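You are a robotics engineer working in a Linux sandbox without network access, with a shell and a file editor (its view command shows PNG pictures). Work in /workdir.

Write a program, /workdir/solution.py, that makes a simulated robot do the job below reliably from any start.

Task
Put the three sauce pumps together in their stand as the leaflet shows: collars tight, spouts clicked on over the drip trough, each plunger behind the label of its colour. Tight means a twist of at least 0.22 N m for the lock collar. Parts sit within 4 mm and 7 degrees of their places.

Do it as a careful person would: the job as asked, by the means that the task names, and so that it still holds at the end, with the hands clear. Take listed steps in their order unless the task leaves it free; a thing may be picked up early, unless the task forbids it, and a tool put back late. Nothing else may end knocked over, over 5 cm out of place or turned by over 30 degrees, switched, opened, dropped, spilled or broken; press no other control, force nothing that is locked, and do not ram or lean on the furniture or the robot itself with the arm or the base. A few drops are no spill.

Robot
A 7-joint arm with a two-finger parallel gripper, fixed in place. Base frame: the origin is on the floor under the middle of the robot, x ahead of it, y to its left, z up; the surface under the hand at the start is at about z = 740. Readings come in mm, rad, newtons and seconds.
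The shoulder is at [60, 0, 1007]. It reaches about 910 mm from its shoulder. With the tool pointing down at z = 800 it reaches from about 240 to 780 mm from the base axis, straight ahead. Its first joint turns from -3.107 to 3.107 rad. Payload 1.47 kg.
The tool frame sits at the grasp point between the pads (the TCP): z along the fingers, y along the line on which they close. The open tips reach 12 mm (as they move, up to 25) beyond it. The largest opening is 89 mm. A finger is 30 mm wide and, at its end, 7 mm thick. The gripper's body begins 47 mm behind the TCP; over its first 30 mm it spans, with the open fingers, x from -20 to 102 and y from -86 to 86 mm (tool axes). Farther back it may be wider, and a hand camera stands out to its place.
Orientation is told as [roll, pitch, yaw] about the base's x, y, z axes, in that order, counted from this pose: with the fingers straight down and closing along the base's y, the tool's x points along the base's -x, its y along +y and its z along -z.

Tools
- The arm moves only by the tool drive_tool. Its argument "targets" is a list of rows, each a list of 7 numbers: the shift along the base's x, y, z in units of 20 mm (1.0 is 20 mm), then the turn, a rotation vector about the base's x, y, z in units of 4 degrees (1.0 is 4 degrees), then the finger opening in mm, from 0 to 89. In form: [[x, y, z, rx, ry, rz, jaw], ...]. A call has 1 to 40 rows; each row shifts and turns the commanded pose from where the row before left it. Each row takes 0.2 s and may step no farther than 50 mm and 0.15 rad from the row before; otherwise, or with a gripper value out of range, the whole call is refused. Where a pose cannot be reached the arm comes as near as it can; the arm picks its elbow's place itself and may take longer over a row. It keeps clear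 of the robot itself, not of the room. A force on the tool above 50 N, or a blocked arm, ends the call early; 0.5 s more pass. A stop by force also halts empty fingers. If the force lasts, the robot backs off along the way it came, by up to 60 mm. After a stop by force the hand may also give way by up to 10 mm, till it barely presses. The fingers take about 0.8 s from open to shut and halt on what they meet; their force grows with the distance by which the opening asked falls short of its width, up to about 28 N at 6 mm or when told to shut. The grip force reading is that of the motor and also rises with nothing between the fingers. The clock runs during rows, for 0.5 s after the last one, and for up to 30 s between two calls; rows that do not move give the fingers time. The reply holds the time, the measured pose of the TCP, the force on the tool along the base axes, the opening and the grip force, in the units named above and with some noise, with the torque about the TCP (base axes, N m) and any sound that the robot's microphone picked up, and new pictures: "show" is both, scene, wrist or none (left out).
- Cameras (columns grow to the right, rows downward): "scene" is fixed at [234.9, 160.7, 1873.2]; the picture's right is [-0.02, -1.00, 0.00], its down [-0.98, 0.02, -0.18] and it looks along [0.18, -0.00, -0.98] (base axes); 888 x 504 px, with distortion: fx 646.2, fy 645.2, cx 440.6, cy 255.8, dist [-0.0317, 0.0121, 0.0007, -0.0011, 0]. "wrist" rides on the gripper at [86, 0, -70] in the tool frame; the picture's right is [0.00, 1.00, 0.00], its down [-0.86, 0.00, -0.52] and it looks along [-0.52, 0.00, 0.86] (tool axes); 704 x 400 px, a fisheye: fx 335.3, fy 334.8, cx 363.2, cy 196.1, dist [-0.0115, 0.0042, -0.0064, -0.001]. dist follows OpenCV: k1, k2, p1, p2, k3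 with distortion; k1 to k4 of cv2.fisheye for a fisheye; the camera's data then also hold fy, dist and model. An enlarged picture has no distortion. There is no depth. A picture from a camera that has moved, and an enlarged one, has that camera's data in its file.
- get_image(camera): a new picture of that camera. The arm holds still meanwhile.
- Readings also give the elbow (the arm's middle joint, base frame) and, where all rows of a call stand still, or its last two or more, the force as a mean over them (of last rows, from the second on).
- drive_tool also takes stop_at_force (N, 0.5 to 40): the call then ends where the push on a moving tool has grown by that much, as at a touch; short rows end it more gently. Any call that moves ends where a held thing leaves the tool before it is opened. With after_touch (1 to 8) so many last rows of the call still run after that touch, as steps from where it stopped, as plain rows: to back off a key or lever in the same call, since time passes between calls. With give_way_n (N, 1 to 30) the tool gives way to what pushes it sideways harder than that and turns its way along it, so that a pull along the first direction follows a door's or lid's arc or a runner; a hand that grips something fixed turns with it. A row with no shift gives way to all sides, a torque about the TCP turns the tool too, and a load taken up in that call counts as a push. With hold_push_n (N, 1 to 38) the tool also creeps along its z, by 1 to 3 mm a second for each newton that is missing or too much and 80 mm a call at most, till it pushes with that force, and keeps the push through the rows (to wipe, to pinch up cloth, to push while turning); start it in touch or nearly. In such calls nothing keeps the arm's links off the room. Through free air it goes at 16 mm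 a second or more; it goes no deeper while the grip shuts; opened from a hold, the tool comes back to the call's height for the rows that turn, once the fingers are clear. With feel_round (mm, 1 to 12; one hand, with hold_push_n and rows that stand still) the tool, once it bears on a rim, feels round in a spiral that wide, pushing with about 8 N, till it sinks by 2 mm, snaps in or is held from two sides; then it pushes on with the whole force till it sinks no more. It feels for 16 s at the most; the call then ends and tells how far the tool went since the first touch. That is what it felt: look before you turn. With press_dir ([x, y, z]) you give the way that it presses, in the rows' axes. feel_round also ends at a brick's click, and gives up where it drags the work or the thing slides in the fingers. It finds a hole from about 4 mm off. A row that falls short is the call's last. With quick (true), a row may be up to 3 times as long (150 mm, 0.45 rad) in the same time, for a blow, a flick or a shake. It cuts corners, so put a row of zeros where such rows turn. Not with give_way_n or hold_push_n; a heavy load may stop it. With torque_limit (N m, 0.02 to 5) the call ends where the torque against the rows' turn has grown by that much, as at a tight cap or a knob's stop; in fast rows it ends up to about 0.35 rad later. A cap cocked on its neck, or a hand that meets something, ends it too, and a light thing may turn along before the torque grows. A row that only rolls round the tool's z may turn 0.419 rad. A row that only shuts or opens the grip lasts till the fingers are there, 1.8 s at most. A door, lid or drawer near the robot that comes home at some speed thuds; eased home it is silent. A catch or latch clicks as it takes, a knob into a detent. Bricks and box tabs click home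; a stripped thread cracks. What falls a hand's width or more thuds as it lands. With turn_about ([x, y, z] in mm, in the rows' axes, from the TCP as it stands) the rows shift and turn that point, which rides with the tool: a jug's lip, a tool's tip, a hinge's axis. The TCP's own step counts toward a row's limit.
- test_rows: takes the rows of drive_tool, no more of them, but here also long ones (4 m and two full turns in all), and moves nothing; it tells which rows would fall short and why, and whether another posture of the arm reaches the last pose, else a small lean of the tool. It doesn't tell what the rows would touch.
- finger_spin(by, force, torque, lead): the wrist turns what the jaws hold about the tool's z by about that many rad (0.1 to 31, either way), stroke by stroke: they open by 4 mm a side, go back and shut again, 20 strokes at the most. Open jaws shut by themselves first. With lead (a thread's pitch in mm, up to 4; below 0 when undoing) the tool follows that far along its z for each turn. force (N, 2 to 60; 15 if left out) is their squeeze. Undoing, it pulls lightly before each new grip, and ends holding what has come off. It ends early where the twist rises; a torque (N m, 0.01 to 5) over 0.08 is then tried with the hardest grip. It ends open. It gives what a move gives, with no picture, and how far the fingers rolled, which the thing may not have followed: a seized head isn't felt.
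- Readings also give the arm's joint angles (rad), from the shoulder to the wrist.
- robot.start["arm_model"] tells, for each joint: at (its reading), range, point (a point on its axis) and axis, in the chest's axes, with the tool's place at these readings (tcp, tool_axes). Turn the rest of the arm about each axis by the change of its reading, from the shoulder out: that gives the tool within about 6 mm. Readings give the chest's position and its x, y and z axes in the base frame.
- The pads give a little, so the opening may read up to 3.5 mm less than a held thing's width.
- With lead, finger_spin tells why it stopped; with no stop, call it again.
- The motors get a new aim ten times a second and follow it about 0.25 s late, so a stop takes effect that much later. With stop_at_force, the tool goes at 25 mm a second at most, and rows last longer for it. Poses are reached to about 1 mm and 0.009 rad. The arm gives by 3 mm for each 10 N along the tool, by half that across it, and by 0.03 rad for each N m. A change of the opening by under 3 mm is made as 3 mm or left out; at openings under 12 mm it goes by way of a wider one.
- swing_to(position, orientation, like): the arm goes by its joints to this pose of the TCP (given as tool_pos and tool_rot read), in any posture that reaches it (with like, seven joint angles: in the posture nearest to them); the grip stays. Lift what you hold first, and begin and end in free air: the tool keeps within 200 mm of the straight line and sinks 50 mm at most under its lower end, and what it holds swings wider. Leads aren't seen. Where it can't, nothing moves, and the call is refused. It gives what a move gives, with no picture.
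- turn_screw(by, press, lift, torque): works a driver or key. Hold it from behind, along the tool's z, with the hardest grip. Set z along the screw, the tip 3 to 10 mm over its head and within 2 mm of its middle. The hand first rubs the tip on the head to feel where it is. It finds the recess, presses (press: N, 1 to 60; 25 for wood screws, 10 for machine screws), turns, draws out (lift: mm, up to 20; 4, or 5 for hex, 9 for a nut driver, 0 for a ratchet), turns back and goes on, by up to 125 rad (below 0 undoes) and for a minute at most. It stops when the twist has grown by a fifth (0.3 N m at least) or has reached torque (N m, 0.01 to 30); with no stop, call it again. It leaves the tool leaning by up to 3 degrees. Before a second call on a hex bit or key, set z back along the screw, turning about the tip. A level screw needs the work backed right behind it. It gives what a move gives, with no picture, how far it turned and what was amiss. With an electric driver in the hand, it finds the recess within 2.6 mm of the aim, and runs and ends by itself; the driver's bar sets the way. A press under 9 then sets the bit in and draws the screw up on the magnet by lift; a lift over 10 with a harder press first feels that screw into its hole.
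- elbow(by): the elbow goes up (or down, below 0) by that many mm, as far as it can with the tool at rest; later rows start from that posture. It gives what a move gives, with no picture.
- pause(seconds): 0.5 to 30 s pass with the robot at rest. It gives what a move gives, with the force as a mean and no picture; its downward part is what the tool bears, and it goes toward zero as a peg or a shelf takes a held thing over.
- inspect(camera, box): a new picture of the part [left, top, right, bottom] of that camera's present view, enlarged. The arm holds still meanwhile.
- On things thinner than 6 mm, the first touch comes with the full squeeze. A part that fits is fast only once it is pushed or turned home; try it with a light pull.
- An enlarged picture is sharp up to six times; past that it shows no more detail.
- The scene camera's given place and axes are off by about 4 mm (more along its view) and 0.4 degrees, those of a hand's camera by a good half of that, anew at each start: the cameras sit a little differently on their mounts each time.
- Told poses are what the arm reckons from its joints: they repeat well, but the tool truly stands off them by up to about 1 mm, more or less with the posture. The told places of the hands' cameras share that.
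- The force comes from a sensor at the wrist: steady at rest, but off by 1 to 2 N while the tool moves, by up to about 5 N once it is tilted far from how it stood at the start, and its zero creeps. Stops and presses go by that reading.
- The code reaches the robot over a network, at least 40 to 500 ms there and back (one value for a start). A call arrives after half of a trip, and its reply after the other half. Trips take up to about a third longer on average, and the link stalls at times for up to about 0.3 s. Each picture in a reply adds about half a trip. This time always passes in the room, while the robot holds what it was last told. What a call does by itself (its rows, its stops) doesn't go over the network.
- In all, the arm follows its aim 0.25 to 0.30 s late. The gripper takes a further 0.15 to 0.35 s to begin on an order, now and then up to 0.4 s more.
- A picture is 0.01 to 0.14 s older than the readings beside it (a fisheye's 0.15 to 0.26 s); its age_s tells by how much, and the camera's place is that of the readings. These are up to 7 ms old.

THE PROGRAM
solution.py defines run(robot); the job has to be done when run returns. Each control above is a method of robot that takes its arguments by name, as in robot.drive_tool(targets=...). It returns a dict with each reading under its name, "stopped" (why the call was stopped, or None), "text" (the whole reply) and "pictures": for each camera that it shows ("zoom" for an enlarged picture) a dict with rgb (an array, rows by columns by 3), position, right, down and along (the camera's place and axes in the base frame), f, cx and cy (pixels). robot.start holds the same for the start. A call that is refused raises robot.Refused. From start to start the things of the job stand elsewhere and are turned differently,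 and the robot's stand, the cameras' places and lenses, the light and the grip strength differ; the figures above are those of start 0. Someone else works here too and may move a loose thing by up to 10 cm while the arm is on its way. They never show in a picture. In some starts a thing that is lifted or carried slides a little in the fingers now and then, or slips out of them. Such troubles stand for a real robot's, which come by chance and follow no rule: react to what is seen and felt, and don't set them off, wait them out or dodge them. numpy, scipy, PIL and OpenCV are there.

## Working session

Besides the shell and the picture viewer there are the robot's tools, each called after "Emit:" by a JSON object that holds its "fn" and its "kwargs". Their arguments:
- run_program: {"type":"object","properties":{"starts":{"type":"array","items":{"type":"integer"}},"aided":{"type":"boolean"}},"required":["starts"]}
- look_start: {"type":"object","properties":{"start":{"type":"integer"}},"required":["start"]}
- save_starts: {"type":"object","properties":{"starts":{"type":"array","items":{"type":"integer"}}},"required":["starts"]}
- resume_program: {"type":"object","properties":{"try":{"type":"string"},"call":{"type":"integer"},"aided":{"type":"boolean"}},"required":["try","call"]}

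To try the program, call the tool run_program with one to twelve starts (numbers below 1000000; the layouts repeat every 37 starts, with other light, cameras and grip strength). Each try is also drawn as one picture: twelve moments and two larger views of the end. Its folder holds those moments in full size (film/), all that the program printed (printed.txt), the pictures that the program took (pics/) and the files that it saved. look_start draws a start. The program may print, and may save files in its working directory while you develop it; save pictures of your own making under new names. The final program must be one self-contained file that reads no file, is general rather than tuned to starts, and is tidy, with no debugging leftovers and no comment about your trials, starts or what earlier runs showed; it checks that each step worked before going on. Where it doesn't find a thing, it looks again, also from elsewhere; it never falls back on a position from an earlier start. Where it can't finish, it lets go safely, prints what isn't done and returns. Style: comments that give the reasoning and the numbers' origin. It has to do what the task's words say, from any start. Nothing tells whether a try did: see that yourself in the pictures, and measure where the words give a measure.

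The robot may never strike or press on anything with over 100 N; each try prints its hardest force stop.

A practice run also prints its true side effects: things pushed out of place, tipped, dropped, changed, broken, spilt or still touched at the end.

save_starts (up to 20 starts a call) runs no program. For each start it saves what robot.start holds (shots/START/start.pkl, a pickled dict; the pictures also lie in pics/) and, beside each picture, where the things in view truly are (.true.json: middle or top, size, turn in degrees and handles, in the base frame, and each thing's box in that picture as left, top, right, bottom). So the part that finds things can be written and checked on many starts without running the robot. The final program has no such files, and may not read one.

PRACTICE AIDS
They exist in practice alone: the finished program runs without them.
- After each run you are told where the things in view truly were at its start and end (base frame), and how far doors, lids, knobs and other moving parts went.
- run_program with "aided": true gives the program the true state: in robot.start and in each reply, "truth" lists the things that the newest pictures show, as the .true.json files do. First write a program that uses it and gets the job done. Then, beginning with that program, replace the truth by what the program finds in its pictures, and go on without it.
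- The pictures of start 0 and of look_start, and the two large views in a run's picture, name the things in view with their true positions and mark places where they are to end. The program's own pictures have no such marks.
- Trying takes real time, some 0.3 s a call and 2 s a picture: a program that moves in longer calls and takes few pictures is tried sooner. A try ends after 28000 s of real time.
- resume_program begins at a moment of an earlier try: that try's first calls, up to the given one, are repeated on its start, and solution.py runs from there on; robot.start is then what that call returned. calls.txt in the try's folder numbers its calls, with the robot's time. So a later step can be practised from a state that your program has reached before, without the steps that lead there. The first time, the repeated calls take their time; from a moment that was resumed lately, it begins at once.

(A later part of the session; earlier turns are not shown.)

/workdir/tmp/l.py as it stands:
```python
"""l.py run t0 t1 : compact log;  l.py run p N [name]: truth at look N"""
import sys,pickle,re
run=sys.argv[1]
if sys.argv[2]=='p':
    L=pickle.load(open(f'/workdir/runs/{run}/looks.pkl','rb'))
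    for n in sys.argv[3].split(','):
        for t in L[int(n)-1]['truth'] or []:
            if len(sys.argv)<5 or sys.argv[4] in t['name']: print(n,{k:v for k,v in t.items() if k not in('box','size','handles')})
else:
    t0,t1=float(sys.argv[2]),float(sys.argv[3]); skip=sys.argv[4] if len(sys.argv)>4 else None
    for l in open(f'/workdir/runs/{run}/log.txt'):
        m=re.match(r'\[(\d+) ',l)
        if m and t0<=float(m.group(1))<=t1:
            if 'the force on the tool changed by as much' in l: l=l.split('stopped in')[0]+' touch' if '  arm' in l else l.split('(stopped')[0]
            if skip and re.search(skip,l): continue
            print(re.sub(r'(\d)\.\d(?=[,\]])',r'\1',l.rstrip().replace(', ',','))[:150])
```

```bash
cd /workdir; cat src/55_plan.py
```

```text
# ---------------------------------------------------------------------------------------------
# Planning: how to hold a part, and which way to go.
# ---------------------------------------------------------------------------------------------

PAD = 15.0          # half of a finger's width
BACK = 50.0         # the fingers come and go along their own direction over this distance
HIGH = 80.0         # the first look at a part is from this much higher still
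GAPS = (7.0, 3.5)   # between an open finger and the part, with room and without


class Grip:
    """The tool's pose in a part's frame, the part's width there, and how poor a hold it is."""

    def __init__(self, G, width, cost=0.0):
        self.G, self.width, self.cost = G, width, cost

    def jaw(self, gap):
        return min(self.width + 2 * gap, OPEN)


def clearances(solids, balls):
    """For each solid, the room that it leaves to each set of balls (x, y, z, radius)."""
    centres = balls[..., :3].reshape(-1, 3)
    low, high = centres.min(0), centres.max(0)
    room = [np.full(balls.shape[:-2], 1e3)]
    for s in solids:
        size = np.abs(s.T[:3, :3]) @ s.half + 75
        if (s.T[:3, 3] + size > low).all() and (s.T[:3, 3] - size < high).all():
            room.append((s.distance(balls[..., :3]) - balls[..., 3]).min(-1))
    return np.array(room)


def carried(poses, balls):
    """The balls, given in the tool frame, at each of these tool poses."""
    centres = balls[:, :3] @ poses[..., :3, :3].swapaxes(-1, -2) + poses[..., None, :3, 3]
    return np.concatenate([centres, np.broadcast_to(balls[:, 3:], centres.shape[:-1] + (1,))], -1)


def grips(shape, width, zone, floor, places, tilts, frame=np.eye(4), cost=0.0):
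    """Grips that close along the y of `frame`. The pads can bear on the zone (x from, to; z from,
    to), and their lowest corner is at z = floor; their ends are tried at each x of `places` and
    each tilt about y. The part's symmetry gives the rest."""
    zone = spots(np.arange(zone[0], zone[1] + 0.1, 2), 0, np.arange(zone[2], zone[3] + 0.1))
    own, middle = shape.solids, apply(inv(frame), shape.middle)
    symmetric = shape.period < 360 and abs(frame[2, 2]) > 0.99 and not frame[:2, 3].any()
    for x, tilt in itertools.product(places, sorted({*tilts, *np.negative(tilts)})):
        R = turn(Y, tilt)
        end = np.array([x, 0, floor + PAD * abs(R[2, 0])])
        across, _, behind = ((zone - end) @ R).T
        depth = np.minimum(np.minimum(PAD - np.abs(across), behind), 38 - behind)
        touched = zone[depth > 1]
        # Without 6 mm of contact the part would swing round between the pads.
        if depth.max() < 3.5 or norm(np.ptp(touched, axis=0)) < 4:
            continue
        poor = cost + 5 / min(depth.max(), 10) + abs(touched[:, 0].mean() - middle[0]) / 40
        for flip in (0,) if symmetric else (0, 180):
            G = frame @ pose(end + tip(width) * R[:, 2], R @ turn(Z, flip) @ DOWN)
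            way = np.array([G @ pose(-d * Z) for d in (0, 12, 24, 36)])
            shut = clearances(own, carried(G, hand_balls(width + 0.2)))
            # Seen from over its knob, a plunger hides its own rod and the barrel under it.
            blind = shape is PLUNGER and angle(apply(G, CAMERA[:3, 3]) - end, Z) < 22
            if min(shut.min(), clearances(own, carried(way, hand_balls(width + 7))).min()) > 0:
                yield Grip(G, width, poor + 12 * blind)


def about(x, degrees):
    return pose((x, 0, 0), turn(Z, degrees))


def over(z):
    """Frame for grips from below, on a part of this height that lies upside down."""
    return pose(z * Z, turn(Y, 180))


def across(x, z, degrees):
    """Frame for grips that close along the part's own z, about (x, z), from that side of it."""
    return pose((x, 0, z), turn(Z, degrees) @ turn(X, 90))


TILTS, CROSSWISE = (0, 15, 30, 45), about(0, 90)
# The floors keep the fingers off what the part stands on, before and after it is put in. The
# costlier grips are for parts that stand far off, are hemmed in or have fallen over.
GRIPS = {
    TROUGH: [*grips(TROUGH, 40, (-120, 120, 1, 19), 5, range(-60, 61, 30), TILTS[:3], CROSSWISE),
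             *grips(TROUGH, 40, (-120, 120, 1, 19), 11, (-60, 0, 60), TILTS, CROSSWISE, 2.0)],
    JAR: [*grips(JAR, 56, (-53, 53, 0, 110), 84, range(-40, 41, 20), TILTS),
          *grips(JAR, 56, (-53, 53, 0, 110), 92, range(-40, 41, 20), (15, 30, 45, 60), cost=0.5),
          *grips(JAR, 56, (-53, 53, 0, 110), 98, range(-20, 21, 20), TILTS[:2], cost=1.2),
          *grips(JAR, 2.5, (-20, 20, 0, 110), 88, (-4, 0, 4), TILTS, about(58.75, 90), 4.0)],
    LID: [*grips(LID, 60, (-54, 54, 8, 16), 4.5, range(-30, 31, 15), TILTS),
          *grips(LID, 60, (-54, 54, 8, 16), 9, range(-40, 41, 20), (0,), cost=1.5),
          *grips(LID, 60, (-54, 54, 8, 16), 1.5, (-45, -20, 20, 45), (30, 45, 60), cost=2.5),
          *(g for a in range(0, 180, 30) for g in grips(LID, 32, (0, 0, 16, 27), 18, (-9, 0, 9),
                                                        TILTS[:3], about(NECK, a), 5.0))],
    BARREL: [*grips(BARREL, 24, (0, 0, 117, 129), 118, np.linspace(-10, 10, 7), (*TILTS, 60, 75))],
    COLLAR: [*grips(COLLAR, 45.6, (0, 0, 0, 16), 4, range(-10, 11, 5), (*TILTS, 60))],
    SPOUT: [*grips(SPOUT, 20, (-10, 10, 0, 28), 7, (-8, 0, 8), TILTS),
            *grips(SPOUT, 20, (-10, 10, 0, 28), 13, (0, 8), (0, 10), cost=1.5),
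            *grips(SPOUT, 20, (-10, 10, 0, 28), 7, (-6, -2, 2, 6), (30, 45, 60), CROSSWISE, 1.5)],
    PLUNGER: [*grips(PLUNGER, 34, (0, 0, 80, 89), 75, (-8, 0, 8), TILTS),
              *grips(PLUNGER, 34, (0, 0, 80, 89), 66, range(-8, 9, 4), (45, 60, 75), cost=1.0)],
}
# These will not do for putting a part in, only for laying it down where it can be gripped anew.
ROUGH_GRIPS = {
    TROUGH: [*grips(TROUGH, 40, (-120, 120, 1, 19), 5, (-90, 0, 90), TILTS, over(20) @ CROSSWISE),
             *grips(TROUGH, 20, (-120, 120, -19, 19), 4, (-60, 0, 60), TILTS[:3],
                    across(0, 10, 90))],
    JAR: [*grips(JAR, 56, (-53, 53, 0, 110), 84, range(-40, 41, 20), (*TILTS, 60), over(110)),
          *grips(JAR, 56, (-50, 50, -53, 53), 28, (-30, 0, 30), TILTS, pose(55 * Z, turn(Y, 90)))],
    LID: [*grips(LID, 60, (-54, 54, 0, 8), -5, range(-48, 49, 24), (*TILTS, 60, 72), over(16)),
          *(g for a in (-90, 90) for g in grips(LID, 60, (-4, 4, -54, 54), 30, (-8, 0, 8), TILTS,
                                                pose(12 * Z, turn(Y, a)))),
          *(g for a in (0, 180)
            for g in grips(LID, 16, (-12, 12, -25, 25), 8, (0,), TILTS[:2], across(-17, 8, a)))],
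    BARREL: [g for floor in (30, 62, 80) for g in grips(BARREL, 24, (0, 0, 22, 112), floor,
                                                        (-7, -2, 2, 7), range(30, 151, 15))],
    COLLAR: [*grips(COLLAR, 45.6, (0, 0, 0, 16), 3, range(-10, 11, 5), (*TILTS, 60), over(16)),
             *grips(COLLAR, 45.6, (0, 0, 0, 16), -7, (-8, 8), (75, 90, 105)),
             *grips(COLLAR, 16, (-10, 10, 14, 20), 6, (0,), (0,), across(0, 8, 0))],
    SPOUT: [*grips(SPOUT, 10, (-60, -14, 54, 54), 47, (-45, -25), TILTS),
            *grips(SPOUT, 20, (-10, 10, 0, 28), 0, (-6, -2, 2, 6), range(75, 136, 15), CROSSWISE),
            *(g for a in (0, 180)
              for g in grips(SPOUT, 10, (-12, 12, 0, 0), -5, (0,), TILTS[:3], across(-37, 54, a)))],
    PLUNGER: [*grips(PLUNGER, 18.5, (0, 0, 50, 78), 47, (-8, -5, 5, 8), (90, 105, 120)),
              *grips(PLUNGER, 13, (0, 0, 2, 48), 14, (-8, -4, 4, 8), range(60, 166, 15)),
              *grips(PLUNGER, 13.5, (-6, 6, 11, 16), 10.2, (0,), (0,), across(0, 85.75, 0))],
}
# Let go at these tilts, which are short of the balance on its edge, a part falls onto its foot.
TOPPLES = {LID: [turn(Y, a) for a in (-70, -45, 45, 70)] + [turn(X, a) for a in (-50, 50)],
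           COLLAR: [turn(Y, 45)], TROUGH: [turn(Y, 45)]}


class Stances:
    """The tool poses in which each grip can take a part from one of these poses, or leave it there.
    With the part in the hand, the margins for the joints and the fingers may be used up."""

    def __init__(self, chain, grips, poses, solids, in_hand):
        self.grips, self.solids, self.found = grips, solids + [TABLE_TOP], {}
        self.room, spare = (-1.0, 0.04) if in_hand else (1.2, 0.1)
        self.tools = poses @ np.array([g.G for g in grips])[:, None]
        self.costs = np.full(self.tools.shape[:2], np.inf)
        self.forearms = np.full((*self.tools.shape[:2], 4, 4), 58.0)       # as balls
        down = self.tools[..., 2, 2] < -0.25
        if down.any():
            tools = self.tools[down]
            highs = tools @ pose(-BACK * Z) + pose(HIGH * Z) - pose()
            q, fine, points = chain.solve(np.vstack([tools, highs]), spare)
            q, fine = q[:len(tools)], fine[:len(tools)] & fine[len(tools):]
            elbow, wrist = points[:len(tools), 3:4], points[:len(tools), 5:6]
            self.forearms[down, :, :3] = wrist + unit(elbow - wrist) * [[0], [60], [120], [180]]
            lean, view = (np.degrees(np.arccos(np.clip(-tools[:, 2, :3] @ v, -1, 1)))
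                          for v in (Z, CAMERA[:3, 2]))
            # Best is a hand that points down, its camera looking down and its joints mid-range.
            cost = (lean / 30) ** 2 + 0.5 * (view / 45) ** 2 + (q[:, 6] / 2.2) ** 2
            cost += 3 * np.maximum(0, np.abs(q[:, 3] - 1.8) - 0.7)
            cost += 4 * np.maximum(0, 0.5 - q[:, 5])
            self.costs[down] = np.where(fine, cost, np.inf)

    def surcharge(self, T, cost, degrees):
        """Add this to the cost of the stances near tool pose T."""
        cos = (np.einsum("...ij,ij", self.tools[..., :3, :3], T[:3, :3]) - 1) / 2
        near = norm(self.tools[..., :3, 3] - T[:3, 3], axis=-1) < 25
        self.costs += cost * (near & (cos > np.cos(rad(degrees))))

    def best(self, k):
        """For grip k: (cost, tool pose, opening) of its best stance that leaves the hand room."""
        if k not in self.found:
            grip, usable = self.grips[k], np.isfinite(self.costs[k])
            tools, self.found[k] = self.tools[k, usable], (np.inf, None, None)
            ups = np.array([pose(d * Z) - pose() for d in (0, 12, 25, 50, 80)])
            backs = tools[:, None] @ np.array([pose(-d * Z) for d in (0, 20, BACK)])
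            for gap in GAPS if usable.any() else ():
                ways = (np.hstack([backs, backs[:, -1:] + ups[3:]]), tools[:, None] + ups)
                balls = np.hstack([carried(way, hand_balls(jaw))
                                   for way, jaw in zip(ways, (grip.jaw(gap), grip.width))])
                # The fingers' place and size are well known; the rest of the hand needs more room.
                balls[..., FINGER_BALLS:, 3] += 3.5
                balls = np.hstack([balls.reshape(len(tools), -1, 4), self.forearms[k, usable]])
                room = clearances(self.solids, balls)
                costs = self.costs[k, usable] + (np.maximum(0, 8 - room) ** 2).sum(0) / 25
                costs = np.where(room.min(0) > self.room, costs + (GAPS[0] - gap) / 3, np.inf)
                if costs.min() < self.found[k][0]:
                    self.found[k] = costs.min(), tools[costs.argmin()], grip.jaw(gap)
        return self.found[k]


class Plan:
    """How to bring a part to a seat: the cheapest grip that suits both the stances for taking it
    and those for leaving it. The cost is infinite if there is none under the limit."""

    def __init__(self, thing, seat, takes, leaves, limit=np.inf):
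        self.thing, self.seat, self.cost = thing, seat, np.inf
        least = takes.costs.min(1) + leaves.costs.min(1) + [g.cost for g in takes.grips]
        for k in np.argsort(least):
            if least[k] >= min(self.cost, limit):
                break
            taking, take, jaw = takes.best(k)
            cost = taking + takes.grips[k].cost + (leaves.best(k)[0] if take is not None else 0)
            if cost < min(self.cost, limit):
                self.cost, self.grip, self.take, self.jaw = cost, takes.grips[k], take, jaw
                self.leave = leaves.best(k)[1]


class Seat:
    """A place for a part on another thing, and how far the part goes in or over there. It is one of
    the leaflet's if `final`, and else one to rest the part on for a while."""

    def __init__(self, shape, base, offset, depth=0.0, final=False, colour=None):
        self.shape, self.base, self.offset, self.depth = shape, base, offset, depth
        self.final, self.colour = final, colour

    @property
    def T(self):
        return self.base.T @ self.offset


def first_of(plans):
    return next(filter(None, plans), None)


class Planner:
    """Chooses which part to take up next, how, and where to put it."""

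    def __init__(self, chain, world):
        self.chain, self.world = chain, world
        self.failures = []              # tool poses that did not work

    def stances(self, thing, T, grips, keep=None, in_hand=False, but=()):
        """Those near the tool pose `keep` are a little cheaper, so that a plan is kept to."""
        stances = Stances(self.chain, grips, T @ thing.shape.likes,
                          self.world.solids([thing, *but]), in_hand)
        for failure in self.failures:
            stances.surcharge(failure, 5.0, 20)
        if keep is not None:
            stances.surcharge(keep, -0.6, 10)
        return stances

    def covering(self, seat):
        """The loose things that lie in a part's way into the seat."""
        way = np.vstack([apply(seat.T, seat.shape.skin) + z * Z for z in (0, 12, 25, 50, 80)])
        return [t for t in self.world.loose() if distance(t.solids, way).min() < 2]

    def strays(self):
        """The loose things that lie in or on the stand, or that room has been made for."""
        stand = box((-113, 113), (-140, 140), (0, 300)).at(self.world.of(STAND)[0].T)
        return [t for t in self.world.loose() if t.hemmed or stand.distance(t.skin).min() < -3]

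    def free_spot(self, shape, lay, others, away):
        """The freest place on the mats, within easy reach, for a part that lies like this."""
        ticks, skin, best = range(-105, 106, 21), apply(lay, shape.skin), (-np.inf,)
        grid = spots(ticks, ticks, MAT)
        (x, y), (length, width), yaw = cv2.minAreaRect(skin[:, :2].astype(np.float32))
        footprint = Solid(pose((x, y, 0), turn(Z, yaw)), (length / 2, width / 2, 1e3))
        for mat in self.world.of(*MATS):
            half, places = mat.solids[0].half[:2], apply(mat.T, grid)
            near = apply(inv(mat.T), others)
            near = np.vstack([near[(np.abs(near[:, :2]) < half + 70).all(1)], 1e3 * X])
            room = footprint.distance(near - grid[:, None]).min(1)
            reach = norm((places - self.chain.shoulder)[:, :2], axis=1)
            ease = np.minimum(room, 70) - np.abs(reach - 480) / 4
            ease -= sum(40 * (norm((places - T[:3, 3])[:, :2], axis=1) < 70) for T in self.failures)
            fits = (room > 12) & (np.abs(grid[:, None] + skin)[..., :2] < half - 4).all((1, 2))
            for point in away:
                fits &= norm((places - point)[:, :2], axis=1) > 100 + shape.radius / 2
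            k = np.where(fits, ease, -np.inf).argmax()
            if fits[k] and ease[k] > best[0]:
                best = ease[k], Seat(shape, mat, shifted(lay, grid[k]))
        return best[1:]

    def resting_places(self, thing, away=()):
        """Empty holders, and a spot on the mats for each way up and round; none near `away`."""
        shape, world, seats = thing.shape, self.world, []
        solids = [s for s in world.solids([thing]) if s.top > TABLE + MAT + 3]
        for tray, (x, y, radius, top) in itertools.product(world.of(TRAY), HOLDERS):
            above = apply(tray.T, spots(x, y, [top + 20, top + 50]))
            if shape is (BARREL if radius > 12 else PLUNGER) and distance(solids, above).min() > 12:
                if all(norm((above[0] - point)[:2]) > 50 for point in (*away, thing.middle)):
                    seats.append(Seat(shape, tray, pose((x, y, MAT)), top - MAT))
        others = np.unique(np.round(np.vstack([s.skin() for s in solids]) / 6) * [6, 6, 0], axis=0)
        # A barrel or a plunger would hardly stay on its tip.
        lays = shape.rests[shape in (BARREL, PLUNGER):] + [*map(shape.laid, TOPPLES.get(shape, ()))]
        for lay, yaw in itertools.product(lays, range(0, 360, 45)):
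            if lay[2, 2] < 0.999 or yaw < max(shape.period, 1):
                seats += self.free_spot(shape, pose(R=turn(Z, yaw)) @ lay, others, away)
        return seats

    def holding(self, thing, but=()):
        """The cost of just taking hold of the part, if those things were out of the way."""
        takes = self.stances(thing, thing.T, GRIPS[thing.shape] + ROUGH_GRIPS[thing.shape], but=but)
        return Plan(thing, None, takes, takes).cost

    def direct(self, things, seats):
        """The cheapest plan that puts one of the parts straight into one of the seats, if any."""
        best, limit, grips = None, np.inf, GRIPS[things[0].shape]
        takes = {thing: self.stances(thing, thing.T, grips) for thing in things}
        middle = np.mean([t.middle for t in things], axis=0)
        for seat in seats:
            covering = self.covering(seat)
            leaves = self.stances((covering + things)[0], seat.T, grips)
            # Filling the farthest seat first spares carrying parts over those that are in.
            gain = norm(seat.T[:3, 3] - middle) / 100
            for thing in things:
                if thing.colour == seat.colour and covering in ([], [thing]):
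                    plan = Plan(thing, seat, takes[thing], leaves, limit + gain)
                    if plan.cost < np.inf:
                        best, limit = plan, plan.cost - gain
        return best

    def staged(self, thing, seats=(), away=()):
        """The best plan that lays the part down where it can be gripped for one of the seats or,
        failing that, lays it down as upright as can be. None if it cannot be moved to any gain."""
        if thing.moves > 3 or self.holding(thing) == np.inf:
            return None
        shape, best, limit = thing.shape, None, np.inf
        grips = GRIPS[shape] + ROUGH_GRIPS[shape]
        takes = self.stances(thing, thing.T, grips)
        leaves = [self.stances(thing, s.T, GRIPS[shape]) for s in seats if s.colour == thing.colour]
        for place in self.resting_places(thing, away):
            plan = Plan(thing, place, takes, self.stances(thing, place.T, grips), limit)
            if plan.cost < np.inf:
                # What is still to be done from there is worked out if it can be, and else guessed.
                up = place.offset[2, :3]
                topples = any(np.allclose(up, R[2]) for R in TOPPLES.get(shape, ()))
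                onward = 40 if topples else 80 - 30 * up[2] - 20 * (up[2] > 0.99 and not leaves)
                if leaves and thing.T[2, 2] > 0.9:
                    onward = np.inf
                if leaves and not topples:
                    between = self.stances(thing, place.T, GRIPS[shape])
                    onward = min(onward, *(Plan(thing, None, between, last, limit - plan.cost).cost
                                           for last in leaves))
                if plan.cost + onward < limit:
                    best, limit = plan, plan.cost + onward
        return best

    def make_room(self, thing):
        """A plan that moves away what keeps the hand from the part, if any. That can be a part
        that has been put in, as long as it is free to come out again."""
        stack = self.world.stack
        near = [t for t in self.world.things if t is not thing and t.shape not in FIXTURES
                and distance(t.solids, thing.skin).min() < 90
                and not any(top.fast or top.turned for top in stack(t))]

        def without(things):
            return self.holding(thing, [top for t in things for top in stack(t)])

        enough = min(without(near) + 5, without([]) - 1)
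        if without(near) >= enough:
            return None
        for t in sorted(near, key=lambda t: (not t.seat, -norm(t.middle - thing.middle))):
            rest = [other for other in near if other is not t]
            near = rest if without(rest) < enough else near
        tops = [stack(t)[-1] for t in near]
        plan = first_of(self.staged(t, away=[thing.middle, t.middle]) for t in tops)
        thing.hemmed = plan is not None
        return plan

    def choose(self, things, seats):
        """The plan for the next part or, first, for what has to be done so that there is one."""
        def clearing(thing):
            return self.staged(thing, away=[thing.middle]) or self.make_room(thing)

        strays = self.strays()
        plan = first_of(clearing(t) for t in strays if t not in things)
        things = [t for t in things if t in strays and t.moves < 2] or things
        plan = plan or self.direct(things, seats)
        # A cost of 25 is that of a hand that lies almost level, or of a stance that keeps failing.
        if plan is None or (plan.seat.final and plan.cost > 25):
            things = [plan.thing] if plan else things
            plan = (first_of(self.staged(t, seats) for t in things)
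                    or first_of(self.make_room(t) for t in things) or plan)
        if plan is None:
            self.world.letdowns += [Thing(t.shape, t.T) for t in things]
            raise Trouble(f"there is no way to take hold of the {things[0].name}", things[0].middle)
        log("plan", plan.thing.name, plan.thing.middle, "final" if plan.seat.final else "REST", plan.seat.T[:3, 3], angle(plan.seat.T[:3, 2], Z), "cost", plan.cost, "w", plan.grip.width, plan.jaw, "lean", round(angle(plan.take[:3, 2], -Z)), round(angle(plan.leave[:3, 2], -Z)), "twist", round(self.chain.split(plan.take)[2]), round(self.chain.split(plan.leave)[2])) #DBG
        return plan

    def revise(self, plan):
        """The plan, after a better look at its part."""
        thing, seat = plan.thing, plan.seat
        grips = GRIPS[thing.shape] + ([] if seat.final else ROUGH_GRIPS[thing.shape])
        plan = Plan(thing, seat, self.stances(thing, thing.T, grips, plan.take),
                    self.stances(thing, seat.T, grips))
        if plan.cost == np.inf or (seat.final and thing.colour != seat.colour):
            raise Trouble(f"the {thing.name} needs another plan")
        return plan


def route(arm, goal, balls, solids, room, floor):
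    """Tool poses from over the present one to over the goal, in an arc about the robot. It is high
    enough to leave the balls (the hand and its load) this much room and to keep them above `floor`.
    """
    chain, ends = arm.chain, np.array([arm.T, goal])
    radius, bearing, twist = chain.split(ends)
    twist[0] += 360 * round((-np.degrees(arm.joints[6]) - twist[0]) / 360)
    # A tilt that stays the same for the tool, not for the arm, keeps a load upright as it turns.
    leans = [rotvec(swing(-Z, turn(Z, -b - w) @ T[:3, 2])) for T, b, w in zip(ends, bearing, twist)]
    tilts = [turn(Z, w) @ lean for w, lean in zip(twist, leans)]
    best = None
    for detour, manner in [*itertools.product((False, True), ("tool", "arm")), (True, "straight")]:
        # On the detour the hand turns only at 450 mm from the shoulder, where it turns most freely;
        # as a last resort it is set straight for that.
        stops = np.array([radius[0], 450, 450, radius[1]]) if detour else np.linspace(*radius, 4)
        length = np.hypot(rad(np.ptp(bearing)) * stops.max(), 3 * np.abs(np.diff(stops)).max())
        lean = norm(leans, axis=1).max() if manner == "straight" else norm(leans[1] - leans[0])
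        spin = np.ptp(twist) + np.ptp(bearing) + np.degrees(lean)
        s = np.linspace(0, 1, 2 * int(max(length / 32, spin / 7 * (1 + 2 * detour), 1)) + 3)
        poses = []
        for here, done in zip(s, np.clip(3 * s - 1, 0, 1) if detour else s):
            mix = np.array([1 - done, done])
            tilt = {"tool": turn(Z, mix @ twist) @ (mix @ leans), "arm": mix @ tilts,
                    "straight": np.clip([1 - 3 * here, 3 * here - 2], 0, 1) @ tilts}[manner]
            z, b = np.array([1 - here, here]) @ np.column_stack([ends[:, 2, 3], bearing])
            poses.append(chain.join(np.interp(3 * here, range(4), stops), b, z, mix @ twist, tilt))
        poses = np.array(poses)
        for _ in range(60):
            placed = carried(poses, balls)
            low = clearances(solids, placed).min(0) < room
            low |= (placed[..., 2] - placed[..., 3]).min(1) < floor
            if not low.any():
                break
            # The rows cut corners, so the neighbours go up too; and the way has no dips.
            z = poses[:, 2, 3]
            for i in np.flatnonzero(low):
                near = np.abs(np.arange(len(s)) - i)
                z = np.maximum(z, poses[i, 2, 3] + 8 - 25 * np.maximum(near - 2, 0))
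            rising, falling = np.maximum.accumulate(z), np.maximum.accumulate(z[::-1])[::-1]
            poses[:, 2, 3] = np.minimum(rising, falling)
        q, fine, _ = chain.solve(poses)
        faults = (~fine).sum() + (np.abs(np.diff(q, axis=0)).max(1) > 0.3).sum()
        if best is None or faults < best[0]:
            best = faults, poses[::2]
        if not faults:
            break
    if best[0]: log("  route faults", best[0], len(best[1])) #DBG
    return best[1]
```

```bash
cd /workdir; cat src/60_worker.py
```

```text
# ---------------------------------------------------------------------------------------------
# Moving about the bench, and looking.
# ---------------------------------------------------------------------------------------------

def levelled(T, z):
    """The pose set upright at this height."""
    return pose((*T[:2, 3], z), turn(Z, heading(T[:3, 0])))


def true_camera(T, near, far):
    """From views of the stand, which is near pose T: how well they can be made to agree, the
    stand's pose then, and the error of the camera on its mount. The hand has been turned over the
    stand for the near views. That turns the error too, which tells it from one of the stand's."""
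    for view in near:
        view.camera = view.told
    # The error can be 8 mm, which is too much for one fit; each view alone gives a first guess.
    starts = [T @ pose(d) for d in spots([-6, 0, 6], [-6, 0, 6], 0)]
    alone = [max((fit(STAND, start, [view], [4, 4, 4, 0.4, 0.4, 1], 4.0) for start in starts),
                 key=lambda fitted: fitted[1].mean())[0] for view in near]
    effects = np.vstack([np.column_stack([X, Y, -view.told[:3, :3]]) for view in near])
    places = np.concatenate([seen[:3, 3] - TABLE * Z for seen in alone])
    x, y, *error = np.linalg.lstsq(effects, places, rcond=None)[0]
    for view in near + far:
        view.camera = view.told @ pose(error)
    T, support = fit(STAND, levelled(pose((x, y, 0), alone[0][:3, :3]), TABLE), near + far,
                     [4, 4, 0.5, 0.2, 0.2, 2], mount=[2.5, 2.5, 4, 0.3, 0.3, 0.3])
    F = inv(near[0].told) @ near[0].camera; log("stand", T[:3, 3], heading(T[:3, 0]), support.mean(), "first", np.array(error), "fix", F[:3, 3], np.degrees(rotvec(F[:3, :3])) * 10) #DBG
    return support.mean(), T, inv(near[0].told) @ near[0].camera


class Worker:
    def __init__(self, robot):
        self.robot, self.arm, self.fix = robot, Arm(robot), pose()
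        self.lens = View(robot.start["pictures"]["wrist"], pose())
        self.world = World([View(robot.start["pictures"]["scene"], pose())])
        self.grip = None                # how the held part is held
        self.room = 18.0                # that is kept round the hand and its load on the way

    # ----- moving -----

    def drive(self, poses, **options):
        """Drive, and see that the load is still there; False if the call was stopped."""
        arm, thing = self.arm, self.world.held
        done = arm.drive(poses, **options)
        if thing:
            thing.T = arm.T @ inv(self.grip.G)
            # The fingers are told to shut 10 mm further than the part lets them. On a thin wall
            # that shows too little, but the robot feels it go.
            if arm.width < arm.jaw + 1.5 and (arm.jaw or "left the tool" in arm.stopped):
                self.world.held = None
                self.world.forget(thing)
                raise Trouble(f"the {thing.name} slipped out of the fingers", thing.middle)
            if abs(arm.width - self.grip.width) > 4.5:
                self.grip = Grip(self.grip.G, arm.width)
                raise Trouble(f"the {thing.name} has twisted in the fingers")
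        return done

    def move(self, poses, **options):
        """A move that should meet nothing; False if the arm fell short of its end."""
        arm = self.arm
        if not self.drive(poses, **options):
            self.room = min(self.room + 12, 45)
            raise Trouble(f"a move ended early ({arm.stopped})", arm.p)
        return not len(poses) or norm(poses[-1][:3, 3] - arm.p) < 10

    def go(self, goal, jaw=None, down=True, again=True):
        """Go up, over to the goal and, if wanted, gently down to it."""
        arm, thing = self.arm, self.world.held
        if arm.flipped:
            log("  flipped", arm.joints) #DBG
            self.move([shifted(arm.T, max(TABLE + 400 - arm.p[2], 0) * Z)], stride=20, rest=1)
            arm.swing_to(arm.chain.join(480, arm.chain.split(arm.T)[1], TABLE + 420))
        balls = np.vstack([hand_balls(arm.width), hand_balls(jaw or arm.width)[:FINGER_BALLS]])
        balls = np.vstack([balls, (0, 0, -247, 125)])       # the wrist, whichever way it is turned
        if thing:
            load = apply(inv(self.grip.G), thing.shape.skin)
            balls = np.vstack([balls, np.insert(load, 3, 0.0, axis=1)])
        # A load is carried low, just clear of the cloths on the table. An empty hand clears all
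        # loose things, wherever they may have been put since they were seen.
        floor = TABLE + (60 if thing else 150)
        way = route(arm, goal, balls, self.world.solids(), self.room, floor)
        if way[0][2, 3] > arm.p[2] + 5:
            self.move(way[:1], stride=20)
        arm.raise_elbow()
        arm.jaw = jaw or arm.jaw
        there = self.move(way[1:], rest=1)
        if arm.flipped and again:
            return self.go(goal, jaw, down, again=False)
        arm.raise_elbow()
        if not there and not self.move(way[-1:], stride=10, rest=1, stop_at_force=7):
            log("  short", arm.p - way[-1][:3, 3], arm.joints * 10, arm.chain.solve(way[-1:])[0] * 10) #DBG
            raise Trouble("the arm does not reach there")
        if down and arm.p[2] > goal[2, 3] + 2:
            self.move([goal], stride=10, rest=1, stop_at_force=7)

    def let_go(self, jaw):
        self.world.held = None
        self.arm.grip(jaw)
        self.move([self.arm.T @ pose(-BACK * Z)], stride=12, rest=1)

    # ----- looking -----

    def look(self, points=None):
        """An enlarged picture from the hand: of these points, or as wide as a square one gets."""
        frame = np.array(self.lens.rgb.shape[1::-1])
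        size, centre = frame[1] - 8, self.lens.centre
        if points is not None:
            pixels = np.clip(self.lens.project(points, self.arm.T @ CAMERA), 0, frame)
            size = np.clip(np.ptp(pixels, axis=0).max() + 40, 160, size)
            centre = (pixels.min(0) + pixels.max(0)) / 2
        corner = np.clip(centre - size / 2, 0, frame - size)
        cutout = [int(v) for v in (*corner, *corner + int(size))]
        reply = self.robot.inspect(camera="wrist", box=cutout)
        keep_look(self) #DBG
        return View(reply["pictures"]["zoom"], self.fix, self.arm.T, self.arm.width)

    def look_over(self, first):
        """Pictures straight down on the whole bench from 530 mm above it, from this bearing on.
        Tilting the hand by 31 degrees makes its camera look straight down."""
        chain, views = self.arm.chain, []
        bearings = [b for b in range(first, 99, 28)
                    if self.world.inside(chain.join(520, b, TABLE)[:3, 3]) > -80]
        backward = bool(chain.split(self.arm.T)[1] > np.mean(bearings))
        for bearing in sorted(bearings, reverse=backward):
            self.go(chain.join(500, bearing, TABLE + 456, tilt=(0, rad(-31), 0)), OPEN)
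            views.append(self.look())
        return views

    def look_at(self, place):
        """Pictures of a place from 350 mm, from three sides as far as the arm reaches them."""
        chain, solids, views = self.arm.chain, self.world.solids(), []
        column = np.linspace([*place[:2], TABLE], [*place[:2], TABLE + 200], 11)
        top = max([TABLE + 40] + [s.top for s in solids if s.distance(column).min() < 60])
        centre = np.array([*place[:2], TABLE + min(top - TABLE, 200) / 2])
        around = centre + spots([-50, 0, 50], [-50, 0, 50], 0)
        around = around[distance(solids, around) > 0]
        bearing = chain.split(pose(centre))[1]
        for side in (-60, 180, 60):
            tools, costs = [], []
            for way, lean in itertools.product((0, -30, 30), (18, 9, 28, 40)):
                out = turn(Z, bearing + side + way) @ turn(Y, lean) @ Z
                unseen = hidden(solids, around, centre + 350 * out, 0).sum()
                for twist in range(-120, 121, 30):
                    axes = turn(Z, bearing + twist + 180) @ DOWN @ CAMERA[:3, :3]
                    camera = pose(centre + 350 * out, swing(axes[:, 2], -out) @ axes)
                    tools.append(camera @ inv(CAMERA))
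                    costs.append(unseen + abs(way) / 30 + abs(lean - 18) / 10 + abs(twist) / 90
                                 + angle(tools[-1][:3, 2], -Z) / 30)
            room = clearances(solids, carried(np.array(tools), hand_balls(OPEN))).min(0)
            fine = chain.solve(tools)[1] & (room > self.room + 5)
            if fine.any():
                self.go(tools[np.where(fine, costs, np.inf).argmin()], OPEN)
                views.append(self.look())
        return views

    def charts(self, views):
        return [Chart(view, self.world.white, view.eye, 440) for view in views]

    def calibrate(self, stand, far):
        """True the hand's camera on the stand, and give the pictures from near; None if the stand
        does not bear them out."""
        radius, bearing, _ = self.arm.chain.split(stand.T)
        near = []
        for twist in (100, 0, -100):
            self.go(self.arm.chain.join(radius, bearing, TABLE + 260, twist))
            near.append(self.look())
        # From far, the stand may have been taken to be one bay further along.
        guesses = [true_camera(levelled(stand.T, TABLE) @ pose(y * Y), near, far) for y in BAYS]
        _, stand.T, fix = max(guesses, key=lambda guess: guess[0])
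        for view in near + far:
            view.camera = view.told @ fix
        if self.world.judge(STAND, stand.T, near, 1.0, 0.5, 0.2, but=[stand]).score < SURE:
            return None
        self.fix = fix
        return near
```

```bash
cd /workdir; python3 tmp/l.py 020_start222 1120 1480 | head -110
```

```text
[1126 p86]   arm [541,233,946] 33.1 [0,-1,0]  touch
[1126 p86] lowered [0,0,-2] [0,-1,0]
[1130 p87] sits? red plunger 1.34 [1,0,-1] 1.17 -0.18
[1130 p87] plan yellow plunger [547,-146,795] final [547,143,847] 0.0 cost 0.97 w 34 48.0 lean 0 0 twist 3 4
[1135 p88] refined yellow plunger 1.3 [547,-146,795] [-0,-0,-0] 0.29
[1140 p89] refined yellow plunger 1.3 [547,-147,795] [0,-0,0] 0.19
[1150 p89] gripped [0,-0,0] 33.1 [0,-0,0]
[1156 p90] load yellow plunger 0.92 1.09 [6,0,-1] [-0,-4,0]
[1156 p90] base barrel 1.15 [0,0,-0] 0.0
[1165 p90]   arm [541,141,977] 33.1 [0,-1,0]  touch
[1165 p90] firmer [1,0,32] [0,-1,0]
[1168 p90]   arm [543,141,957] 33.1 [2,-0,1]  touch
[1168 p90] lowered [2,0,12] [2,-0,1]
[1173 p91] load yellow plunger 1.13 1.13 [-0,-0,0] [0,-1,-0]
[1173 p91] base barrel 1.15 [-1,-0,-0] 0.0
[1182 p91]   arm [540,141,972] 33.1 [1,-0,-0]  touch
[1182 p91] firmer [0,0,27] [1,-0,-0]
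[1186 p91]   arm [543,141,956] 33.1 [0,-0,1] stopped in row 10: it sank and bears again,or is held from two sides; []
[1186 p91] felt [4,0,11] [0,-0,1]
[1187 p91]   arm [544,142,956] 33.1 [1,-0,0]  touch
[1187 p91] lowered [5,1,11] [1,-0,0]
[1192 p92] load yellow plunger 1.18 1.18 [-0,0,1] [0,-0,0]
[1192 p92] base barrel 1.17 [-0,-0,-0] 0.0
[1200 p92]   arm [538,141,978] 33.1 [1,-0,-0]  touch
[1200 p92] firmer [0,0,32] [1,-0,-0]
[1206 p92]   arm [543,142,956] 33.1 [0,-0,1] stopped in row 10: it sank and bears again,or is held from two sides; []
[1206 p92] felt [4,1,10] [0,-0,1]
[1207 p92]   arm [545,142,956] 33.1 [0,-0,0]  touch
[1207 p92] lowered [6,1,10] [0,-0,0]
[1210 p92] TROUBLE the yellow plunger does not go home
[1215 p92]   arm [539,-141,905] 24.1 [0,-0,0] stopped in row 13: the held thing left the tool; the commanded pose is []
[1215 p92] TROUBLE the yellow plunger slipped out of the fingers
[1228 p95] stand followed [494,139,740] [np.float64(0.12)]
[1228 p95] sits? plunger 0.0 [0,0,0] 0.0 0.0
[1228 p95] sits? plunger 0.17 [-0,-1,-0] 2.08 -0.17
[1228 p95] examined [546,-143,853] missing ['plunger'] 123.96
[1228 p95] lead stand [479,-182,770] 3.5
[1261 p98] sits? drip trough 0.0 [0,0,0] 0.0 0.0
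[1261 p98] sits? red plunger 0.0 [0,0,0] 0.0 0.0
[1261 p98] sits? plunger 0.0 [0,0,0] 0.0 0.0
[1261 p98] sits? plunger 0.0 [0,0,0] 0.0 0.0
[1261 p98] examined [479,-182,770] missing ['plunger'] 134.36
[1261 p98] lead stand [494,139,759] 2.0
[1283 p101] sits? drip trough 1.02 [0,0,-2] 0.59 -0.02
[1283 p101] sits? red plunger 1.28 [-0,-0,-1] 1.0 0.29
[1283 p101] sits? plunger 0.01 [-1,-0,2] 1.45 -3.63
[1283 p101] sits? plunger 0.01 [-3,0,-0] 2.53 -0.8
[1283 p101] examined [494,139,759] missing ['plunger'] 165.04
[1283 p101] lead stand [473,436,744] 2.0
[1325 p104] sits? drip trough 1.16 [0,0,-0] 0.51 -0.37
[1325 p104] sits? red plunger 0.0 [0,0,0] 0.0 0.0
[1325 p104] sits? plunger 0.0 [0,0,0] 0.0 0.0
[1325 p104] sits? plunger 0.0 [0,0,0] 0.0 0.0
[1325 p104] examined [473,436,744] missing ['plunger'] 178.8
[1353 p109] lead plunger [841,-158,751] 8.74
[1370 p112] sits? drip trough 0.0 [0,0,0] 0.0 0.0
[1370 p112] sits? red plunger 0.0 [0,0,0] 0.0 0.0
[1370 p112] sits? plunger 0.0 [0,0,0] 0.0 0.0
[1370 p112] sits? plunger 0.0 [0,0,0] 0.0 0.0
[1370 p112] found yellow plunger [839,-157,752] 81.7 0.9
[1370 p112] examined [841,-158,751] missing [] 186.66
[1384 p115] sits? drip trough 1.02 [0,1,-2] 0.44 -0.03
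[1384 p115] sits? red plunger 1.28 [-0,-0,-0] 1.03 0.66
[1384 p115] examined [494,139,759] missing [] 188.32
[1397 p118] sits? drip trough 1.08 [-1,0,-3] 0.3 -0.12
[1397 p118] sits? red plunger 1.28 [-0,-0,-0] 1.22 -0.88
[1397 p118] examined [546,142,847] missing [] 189.27
[1397 p118] plan brown plunger [546,-208,795] final [554,53,847] 0.0 cost 0.98 w 34 48.0 lean 0 0 twist 6 -1
[1402 p119] refined brown plunger 1.24 [547,-208,794] [0,0,-0] 0.3
[1407 p120] refined brown plunger 1.28 [547,-208,794] [0,-0,0] 0.26
[1418 p120] gripped [-0,0,-0] 33.5 [0,-0,0]
[1424 p121] load brown plunger 1.19 1.19 [-1,0,1] [-0,0,0]
[1424 p121] base barrel 1.16 [0,-0,-0] 0.01
[1435 p121]   arm [556,54,945] 33.5 [0,-0,0]  touch
[1435 p121] lowered [0,-0,-3] [0,-0,0]
[1439 p122] sits? brown plunger 1.24 [1,0,-1] 1.14 -0.03
[1439 p122] plan yellow plunger [839,-157,752] final [546,142,847] 0.0 cost 10.98 w 34 41.0 lean 44 45 twist -4 -69
[1443 p123] refined yellow plunger 0.89 [838,-158,752] [-1,-0,0] 81.87
[1450 p124] refined yellow plunger 0.94 [838,-158,752] [0,0,-0] 82.18
[1460 p124] gripped [-0,-0,0] 33.5 [0,-0,0]
[1463 p124]   arm [792,-164,863] 24.1 [0,-0,-0] stopped in row 4: the held thing left the tool; the commanded pose is  []
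[1463 p124] TROUBLE the yellow plunger slipped out of the fingers
[1475 p127] sits? drip trough 0.0 [0,0,0] 0.0 0.0
[1475 p127] sits? red plunger 0.0 [0,0,0] 0.0 0.0
[1475 p127] sits? brown plunger 0.0 [0,0,0] 0.0 0.0
[1475 p127] sits? plunger 0.0 [0,0,0] 0.0 0.0
[1475 p127] found yellow plunger [995,-234,759] 80.39 0.79
[1475 p127] examined [838,-158,838] missing [] 199.25
[1475 p127] TROUBLE there is no way to take hold of the yellow plunger
```

```bash
cd /workdir; python3 tmp/l.py 020_start222 p 89,90,91,92 plunger | cut -c1-260; cat tmp/v.py; python3 tmp/v.py 020_start222 700 1 90 92
```

```text
from lib import *
# usage: v.py run size model(0/1) n n n ...
R=Run(sys.argv[1]); size=int(sys.argv[2]); model=int(sys.argv[3])
ims=[R.show(int(n),size,model) for n in sys.argv[4:]]
k=max(1,1600//size)
cv2.imwrite('tmp/a.png',vcat([hcat(ims[i:i+k]) for i in range(0,len(ims),k)]))
```

View /workdir/tmp/a.png

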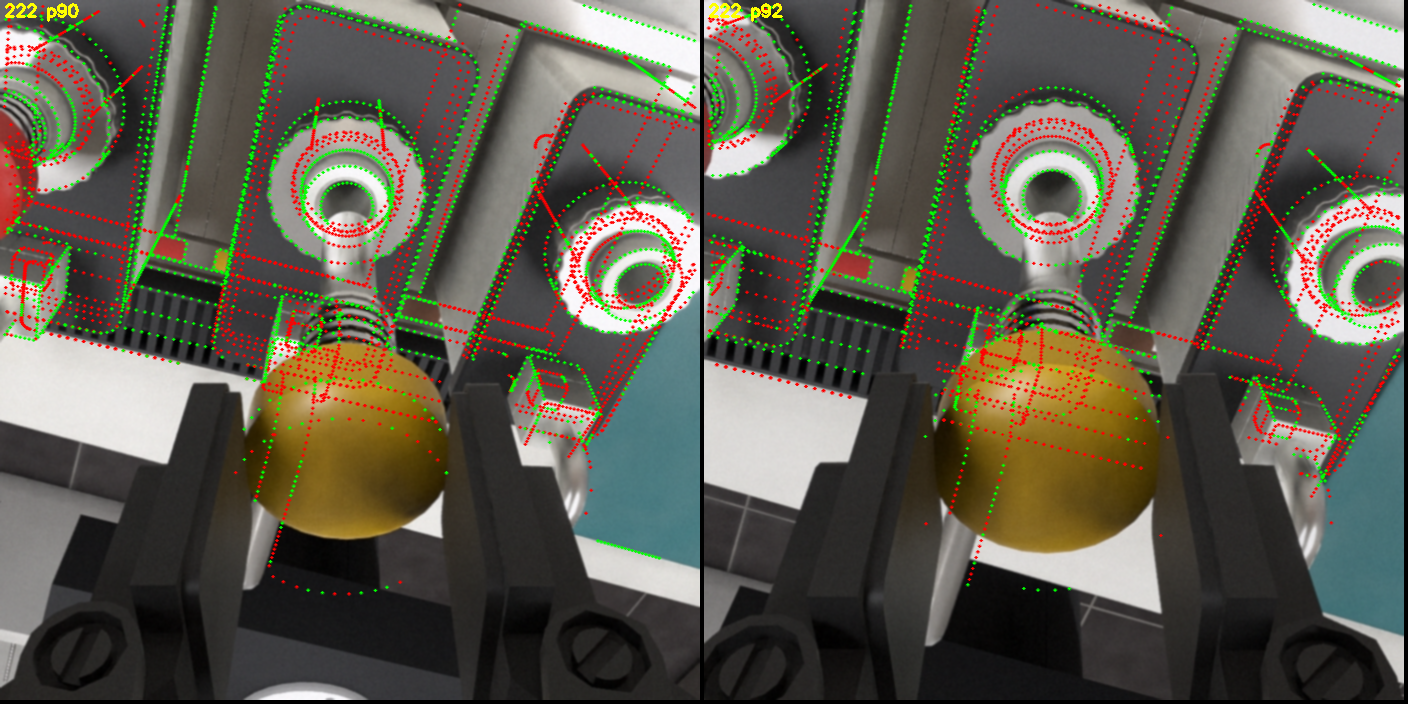

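```bash
cd /workdir; cat tmp/lib.py | head -80; sed -n 1,47p src/15_debug.py; grep -n "PLUNGER" src/20_shapes.py
```

```text
import sys,glob,json,os,pickle,importlib.util
sys.path.insert(0,'/workdir/tmp')
import numpy as np, cv2
np.set_printoptions(precision=2,suppress=True,linewidth=200)
_src=''.join(open(f).read() for f in sorted(glob.glob('/workdir/src/*.py')))
open('/workdir/tmp/_sol.py','w').write(_src)
import _sol as S
from _sol import *
import vw
from vw import hcat,vcat,load
def draw(view,items,size=None,gamma=1.0,others=()):
    im=np.ascontiguousarray((255*(view.rgb[:,:,::-1]/255)**gamma).astype(np.uint8))
    k=1 if size is None else size/im.shape[1]
    if size: im=cv2.resize(im,None,fx=k,fy=k,interpolation=cv2.INTER_CUBIC if k>1 else cv2.INTER_AREA)
    for shape,T in items:
        t=Traces(view,view.camera,shape,T,1.5,others)
        if not t.count: continue
        g,tr=t.nearest(np.zeros(t.count),0.6)
        for q,w in zip(t.pixels,tr):
            cv2.circle(im,tuple(int(round(((c+.5)*k-.5)*16)) for c in q),16,(0,255,0) if w>.4 else (0,0,255),-1,cv2.LINE_AA,4)
    return im
def rect(views,T,u,v,ur,vr,s,tick=10,gamma=1,o=(0,0,0)):
    """mean rectified picture in the frame T"""
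    ims=[];us=np.arange(ur[0],ur[1],1/s); vs=np.arange(vr[1],vr[0],-1/s)
    P=apply(T,np.array(o,float)+us[None,:,None]*np.array(u,float)+vs[:,None,None]*np.array(v,float))
    acc=0;n=1e-6
    for w in views:
        q=w.project(P); m=w.within(q)[...,None]; acc=acc+m*w.sample(w.rgb,q); n=n+m
    im=np.ascontiguousarray((255*np.clip(acc/n/255,0,1)**gamma).astype(np.uint8)[:,:,::-1])
    ov=im.copy()
    tu=range(int(np.ceil(ur[0]/tick))*tick,int(ur[1])+1,tick); tv=range(int(np.ceil(vr[0]/tick))*tick,int(vr[1])+1,tick)
    for t in tu: x=int(round((t-ur[0])*s)); cv2.line(ov,(x,0),(x,im.shape[0]),(0,255,255),1)
    for t in tv: y=int(round((vr[1]-t)*s)); cv2.line(ov,(0,y),(im.shape[1],y),(0,255,255),1)
    im=cv2.addWeighted(im,.7,ov,.3,0)
    for t in tu: cv2.putText(im,str(t),(int((t-ur[0])*s)+1,12),0,.38,(0,0,255),1)
    for t in tv: cv2.putText(im,str(t),(0,int((vr[1]-t)*s)-2),0,.38,(0,0,255),1)
    return im
def section(views,T,a,b,zs,out=(0,0,0),width=6,mn=.25):
    """edges crossing the line a-b (xy): for each, position along the line and height where the views agree"""
    a,b=np.array([*a,0.]),np.array([*b,0.]); L=norm(b-a); u=(b-a)/L; n=np.cross(Z,u)
    s=np.arange(0,L,.1); zs=np.arange(*zs,.25); acc=0;cnt=1e-6
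    for w in views:
        P=a+s[None,:,None]*u+zs[:,None,None]*Z
        qs=[w.project(apply(T,P+k*n)) for k in np.linspace(-width/2,width/2,7)]
        pr=np.mean([w.sample(np.log(w.rgb+25),q) for q in qs],0); sc=w.focal[0]/norm(apply(T,a)-w.eye)
        g=norm(np.gradient(cv2.GaussianBlur(pr,(0,0),1.5,sigmaY=.01),axis=1),axis=-1)*10/sc; m=w.within(qs[3])
        acc=acc+m*g/(g+.06); cnt=cnt+m
    E=acc/cnt
    from scipy.ndimage import maximum_filter
    pk=(E==maximum_filter(E,(17,9)))&(E>mn)
    ax=np.argmax(np.abs(u))
    return sorted((round(float(a[ax]+s[j]*u[ax]),1),float(zs[i]),round(float(E[i,j]),2)) for i,j in zip(*np.nonzero(pk)))
def views_of(run,sel=None,jaw=89):
    fs=sorted(glob.glob(f'/workdir/runs/{run}/pics/*zoom.png'))
    if sel is not None: fs=fs[sel] if isinstance(sel,slice) else [f for f in fs if int(os.path.basename(f).split('_')[0]) in sel]
    out=[]
    for f in fs:
        v=View(load(f),np.eye(4)); v.tool=v.told@inv(CAMERA); v.jaw=jaw; v.hand=[s.at(v.tool) for s in hand_solids(jaw)]; out.append(v)
    return out
SH={s.name:s for s in COUNTS}
class Run:
    def __init__(s,run):
        s.run=run; s.looks=pickle.load(open(f'/workdir/runs/{run}/looks.pkl','rb')); s.files=sorted(glob.glob(f'/workdir/runs/{run}/pics/*zoom.png'),key=lambda f:int(os.path.basename(f).split('_')[0]))
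    def view(s,n,fix=None):
        k=s.looks[n-1]; v=View(load(s.files[n-1]),k['fix'] if fix is None else fix,k['tool'],k['jaw']); return v
    def world(s,n):
        k=s.looks[n-1]; w=World.__new__(World); w.white=k['white']; w.table=k['table']; w.things=[]; w.held=None; w.letdowns=[]
        for name,T,c,seated,held in k['things']:
            t=Thing(SH[name],T); t.colour=c; t.hue=COLOURS.get(c); w.things.append(t)
            if seated: t.seat=Seat(t.shape,w.things[0],inv(w.things[0].T)@T,0,True)
            if held: w.held=t
        return w
    def show(s,n,size=640,model=False,gamma=1.0):
        v=s.view(n); w=s.world(n); im=draw(v,[(t.shape,t.T) for t in w.things] if model else [],size,gamma)
        cv2.putText(im,f'{s.run[-3:]} p{n}',(4,16),0,.55,(0,255,255),2); return im
def crop(v,p,half,size=400,items=(),gamma=1.0,others=()):
    q=v.project(np.array([p],float))[0]; r=half*v.focal[0]/norm(np.array(p)-v.eye); k=size/(2*r)
    M=np.array([[k,0,size/2-k*q[0]],[0,k,size/2-k*q[1]]]); im=cv2.warpAffine((255*(v.rgb[:,:,::-1]/255)**gamma).astype(np.uint8),M,(size,size),flags=cv2.INTER_CUBIC)
    for shape,T in items:
        t=Traces(v,v.camera,shape,T,1.5,others)
import pickle, time #DBG
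LOG = {"on": True, "looks": [], "t": 0.0, "n": 0, "skip": set(), "loose": False, "drop": 0.0, "armed": None, "only": None} #DBG
def log(*items): #DBG
    if LOG["on"]: print("[%.0f p%d]" % (LOG["t"], LOG["n"]), *[np.round(x, 1).tolist() if isinstance(x, np.ndarray) else round(float(x), 2) if isinstance(x, (float, np.floating)) else x for x in items], file=open("log.txt", "a") if LOG["on"] is True else None, flush=True) #DBG
def keep_look(self): #DBG
    LOG["n"] += 1 #DBG
    LOG["looks"].append(dict(tool=self.arm.T, jaw=self.arm.width, fix=self.fix, white=self.world.white, table=self.world.table, truth=LOG.get("truth"), things=[(t.shape.name, t.T, t.colour, t.seat is not None, t is self.world.held) for t in self.world.things])) #DBG
    pickle.dump(LOG["looks"], open("looks.pkl", "wb")) #DBG
class Dropper: #DBG
    def __init__(self, robot): #DBG
        self.robot = robot #DBG
    def __getattr__(self, name): #DBG
        return getattr(self.robot, name) #DBG
    def inspect(self, **k): #DBG
        reply = self.robot.inspect(**k); LOG["truth"] = reply.get("truth"); return reply #DBG
    def drive_tool(self, targets, **k): #DBG
        n = LOG["armed"] #DBG
        if n is None or k: return self.robot.drive_tool(targets=targets, **k) #DBG
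        if n >= len(targets): #DBG
            LOG["armed"] -= len(targets); return self.robot.drive_tool(targets=targets, **k) #DBG
        LOG["armed"] = None; jaw = targets[0][6] #DBG
        tail = (targets[n:n + 3] + [[0.0] * 7] * 3)[:3] #DBG
        self.robot.drive_tool(targets=targets[:n] + [r[:6] + [min(89.0, jaw + 30)] for r in tail][:40 - n]) #DBG
        self.robot.drive_tool(targets=[[0.0] * 6 + [min(89.0, jaw + 30)]] * 2) #DBG
        reply = dict(self.robot.drive_tool(targets=[[0.0] * 6 + [jaw]] * 3)); reply["stopped"] = "DROPPED: left the tool" #DBG
        return reply #DBG
def dev_robot(robot): #DBG
    if "truth" not in robot.start: return robot #DBG
    LOG.update(DEV); LOG["rng"] = np.random.default_rng(int(abs(robot.start["pictures"]["scene"]["position"][0]) * 1000) + DEV["seed"]); LOG["dropped"] = {} #DBG
    return Dropper(robot) #DBG
def arm_drop(job, thing): #DBG
    LOG["armed"] = None #DBG
    if LOG["drop"] and job.errand.seat.final: #DBG
        key = thing.shape.name, len([t for t in job.world.of(thing.shape) if t.seat]) #DBG
        if key not in LOG["dropped"] and (LOG["only"] is None or thing.shape.name in LOG["only"]): #DBG
            LOG["dropped"][key] = True #DBG
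            if LOG["rng"].random() < LOG["drop"]: LOG["armed"] = int(LOG["rng"].integers(0, 20)); log("will drop at row", LOG["armed"]) #DBG
def dev_work(job): #DBG
    while LOG["drop"]: #DBG
        try: return job.work() #DBG
        except Stuck as reason: #DBG
            if "time is up" in str(reason): return #DBG
            log("STUCK, skipping", reason); job.withdraw(); job.setbacks = 0; job.suspects = []; LOG["armed"] = None #DBG
            seats = job.open_seats() #DBG
            if not seats: return #DBG
            LOG["skip"].add(seats[0].shape.name); COUNTS[seats[0].shape] = len(job.world.of(seats[0].shape)) #DBG
DEV = {"drop": 0.4, "loose": True, "seed": 2, "tilt": True} #DBG
200:PLUNGER = Shape(
```

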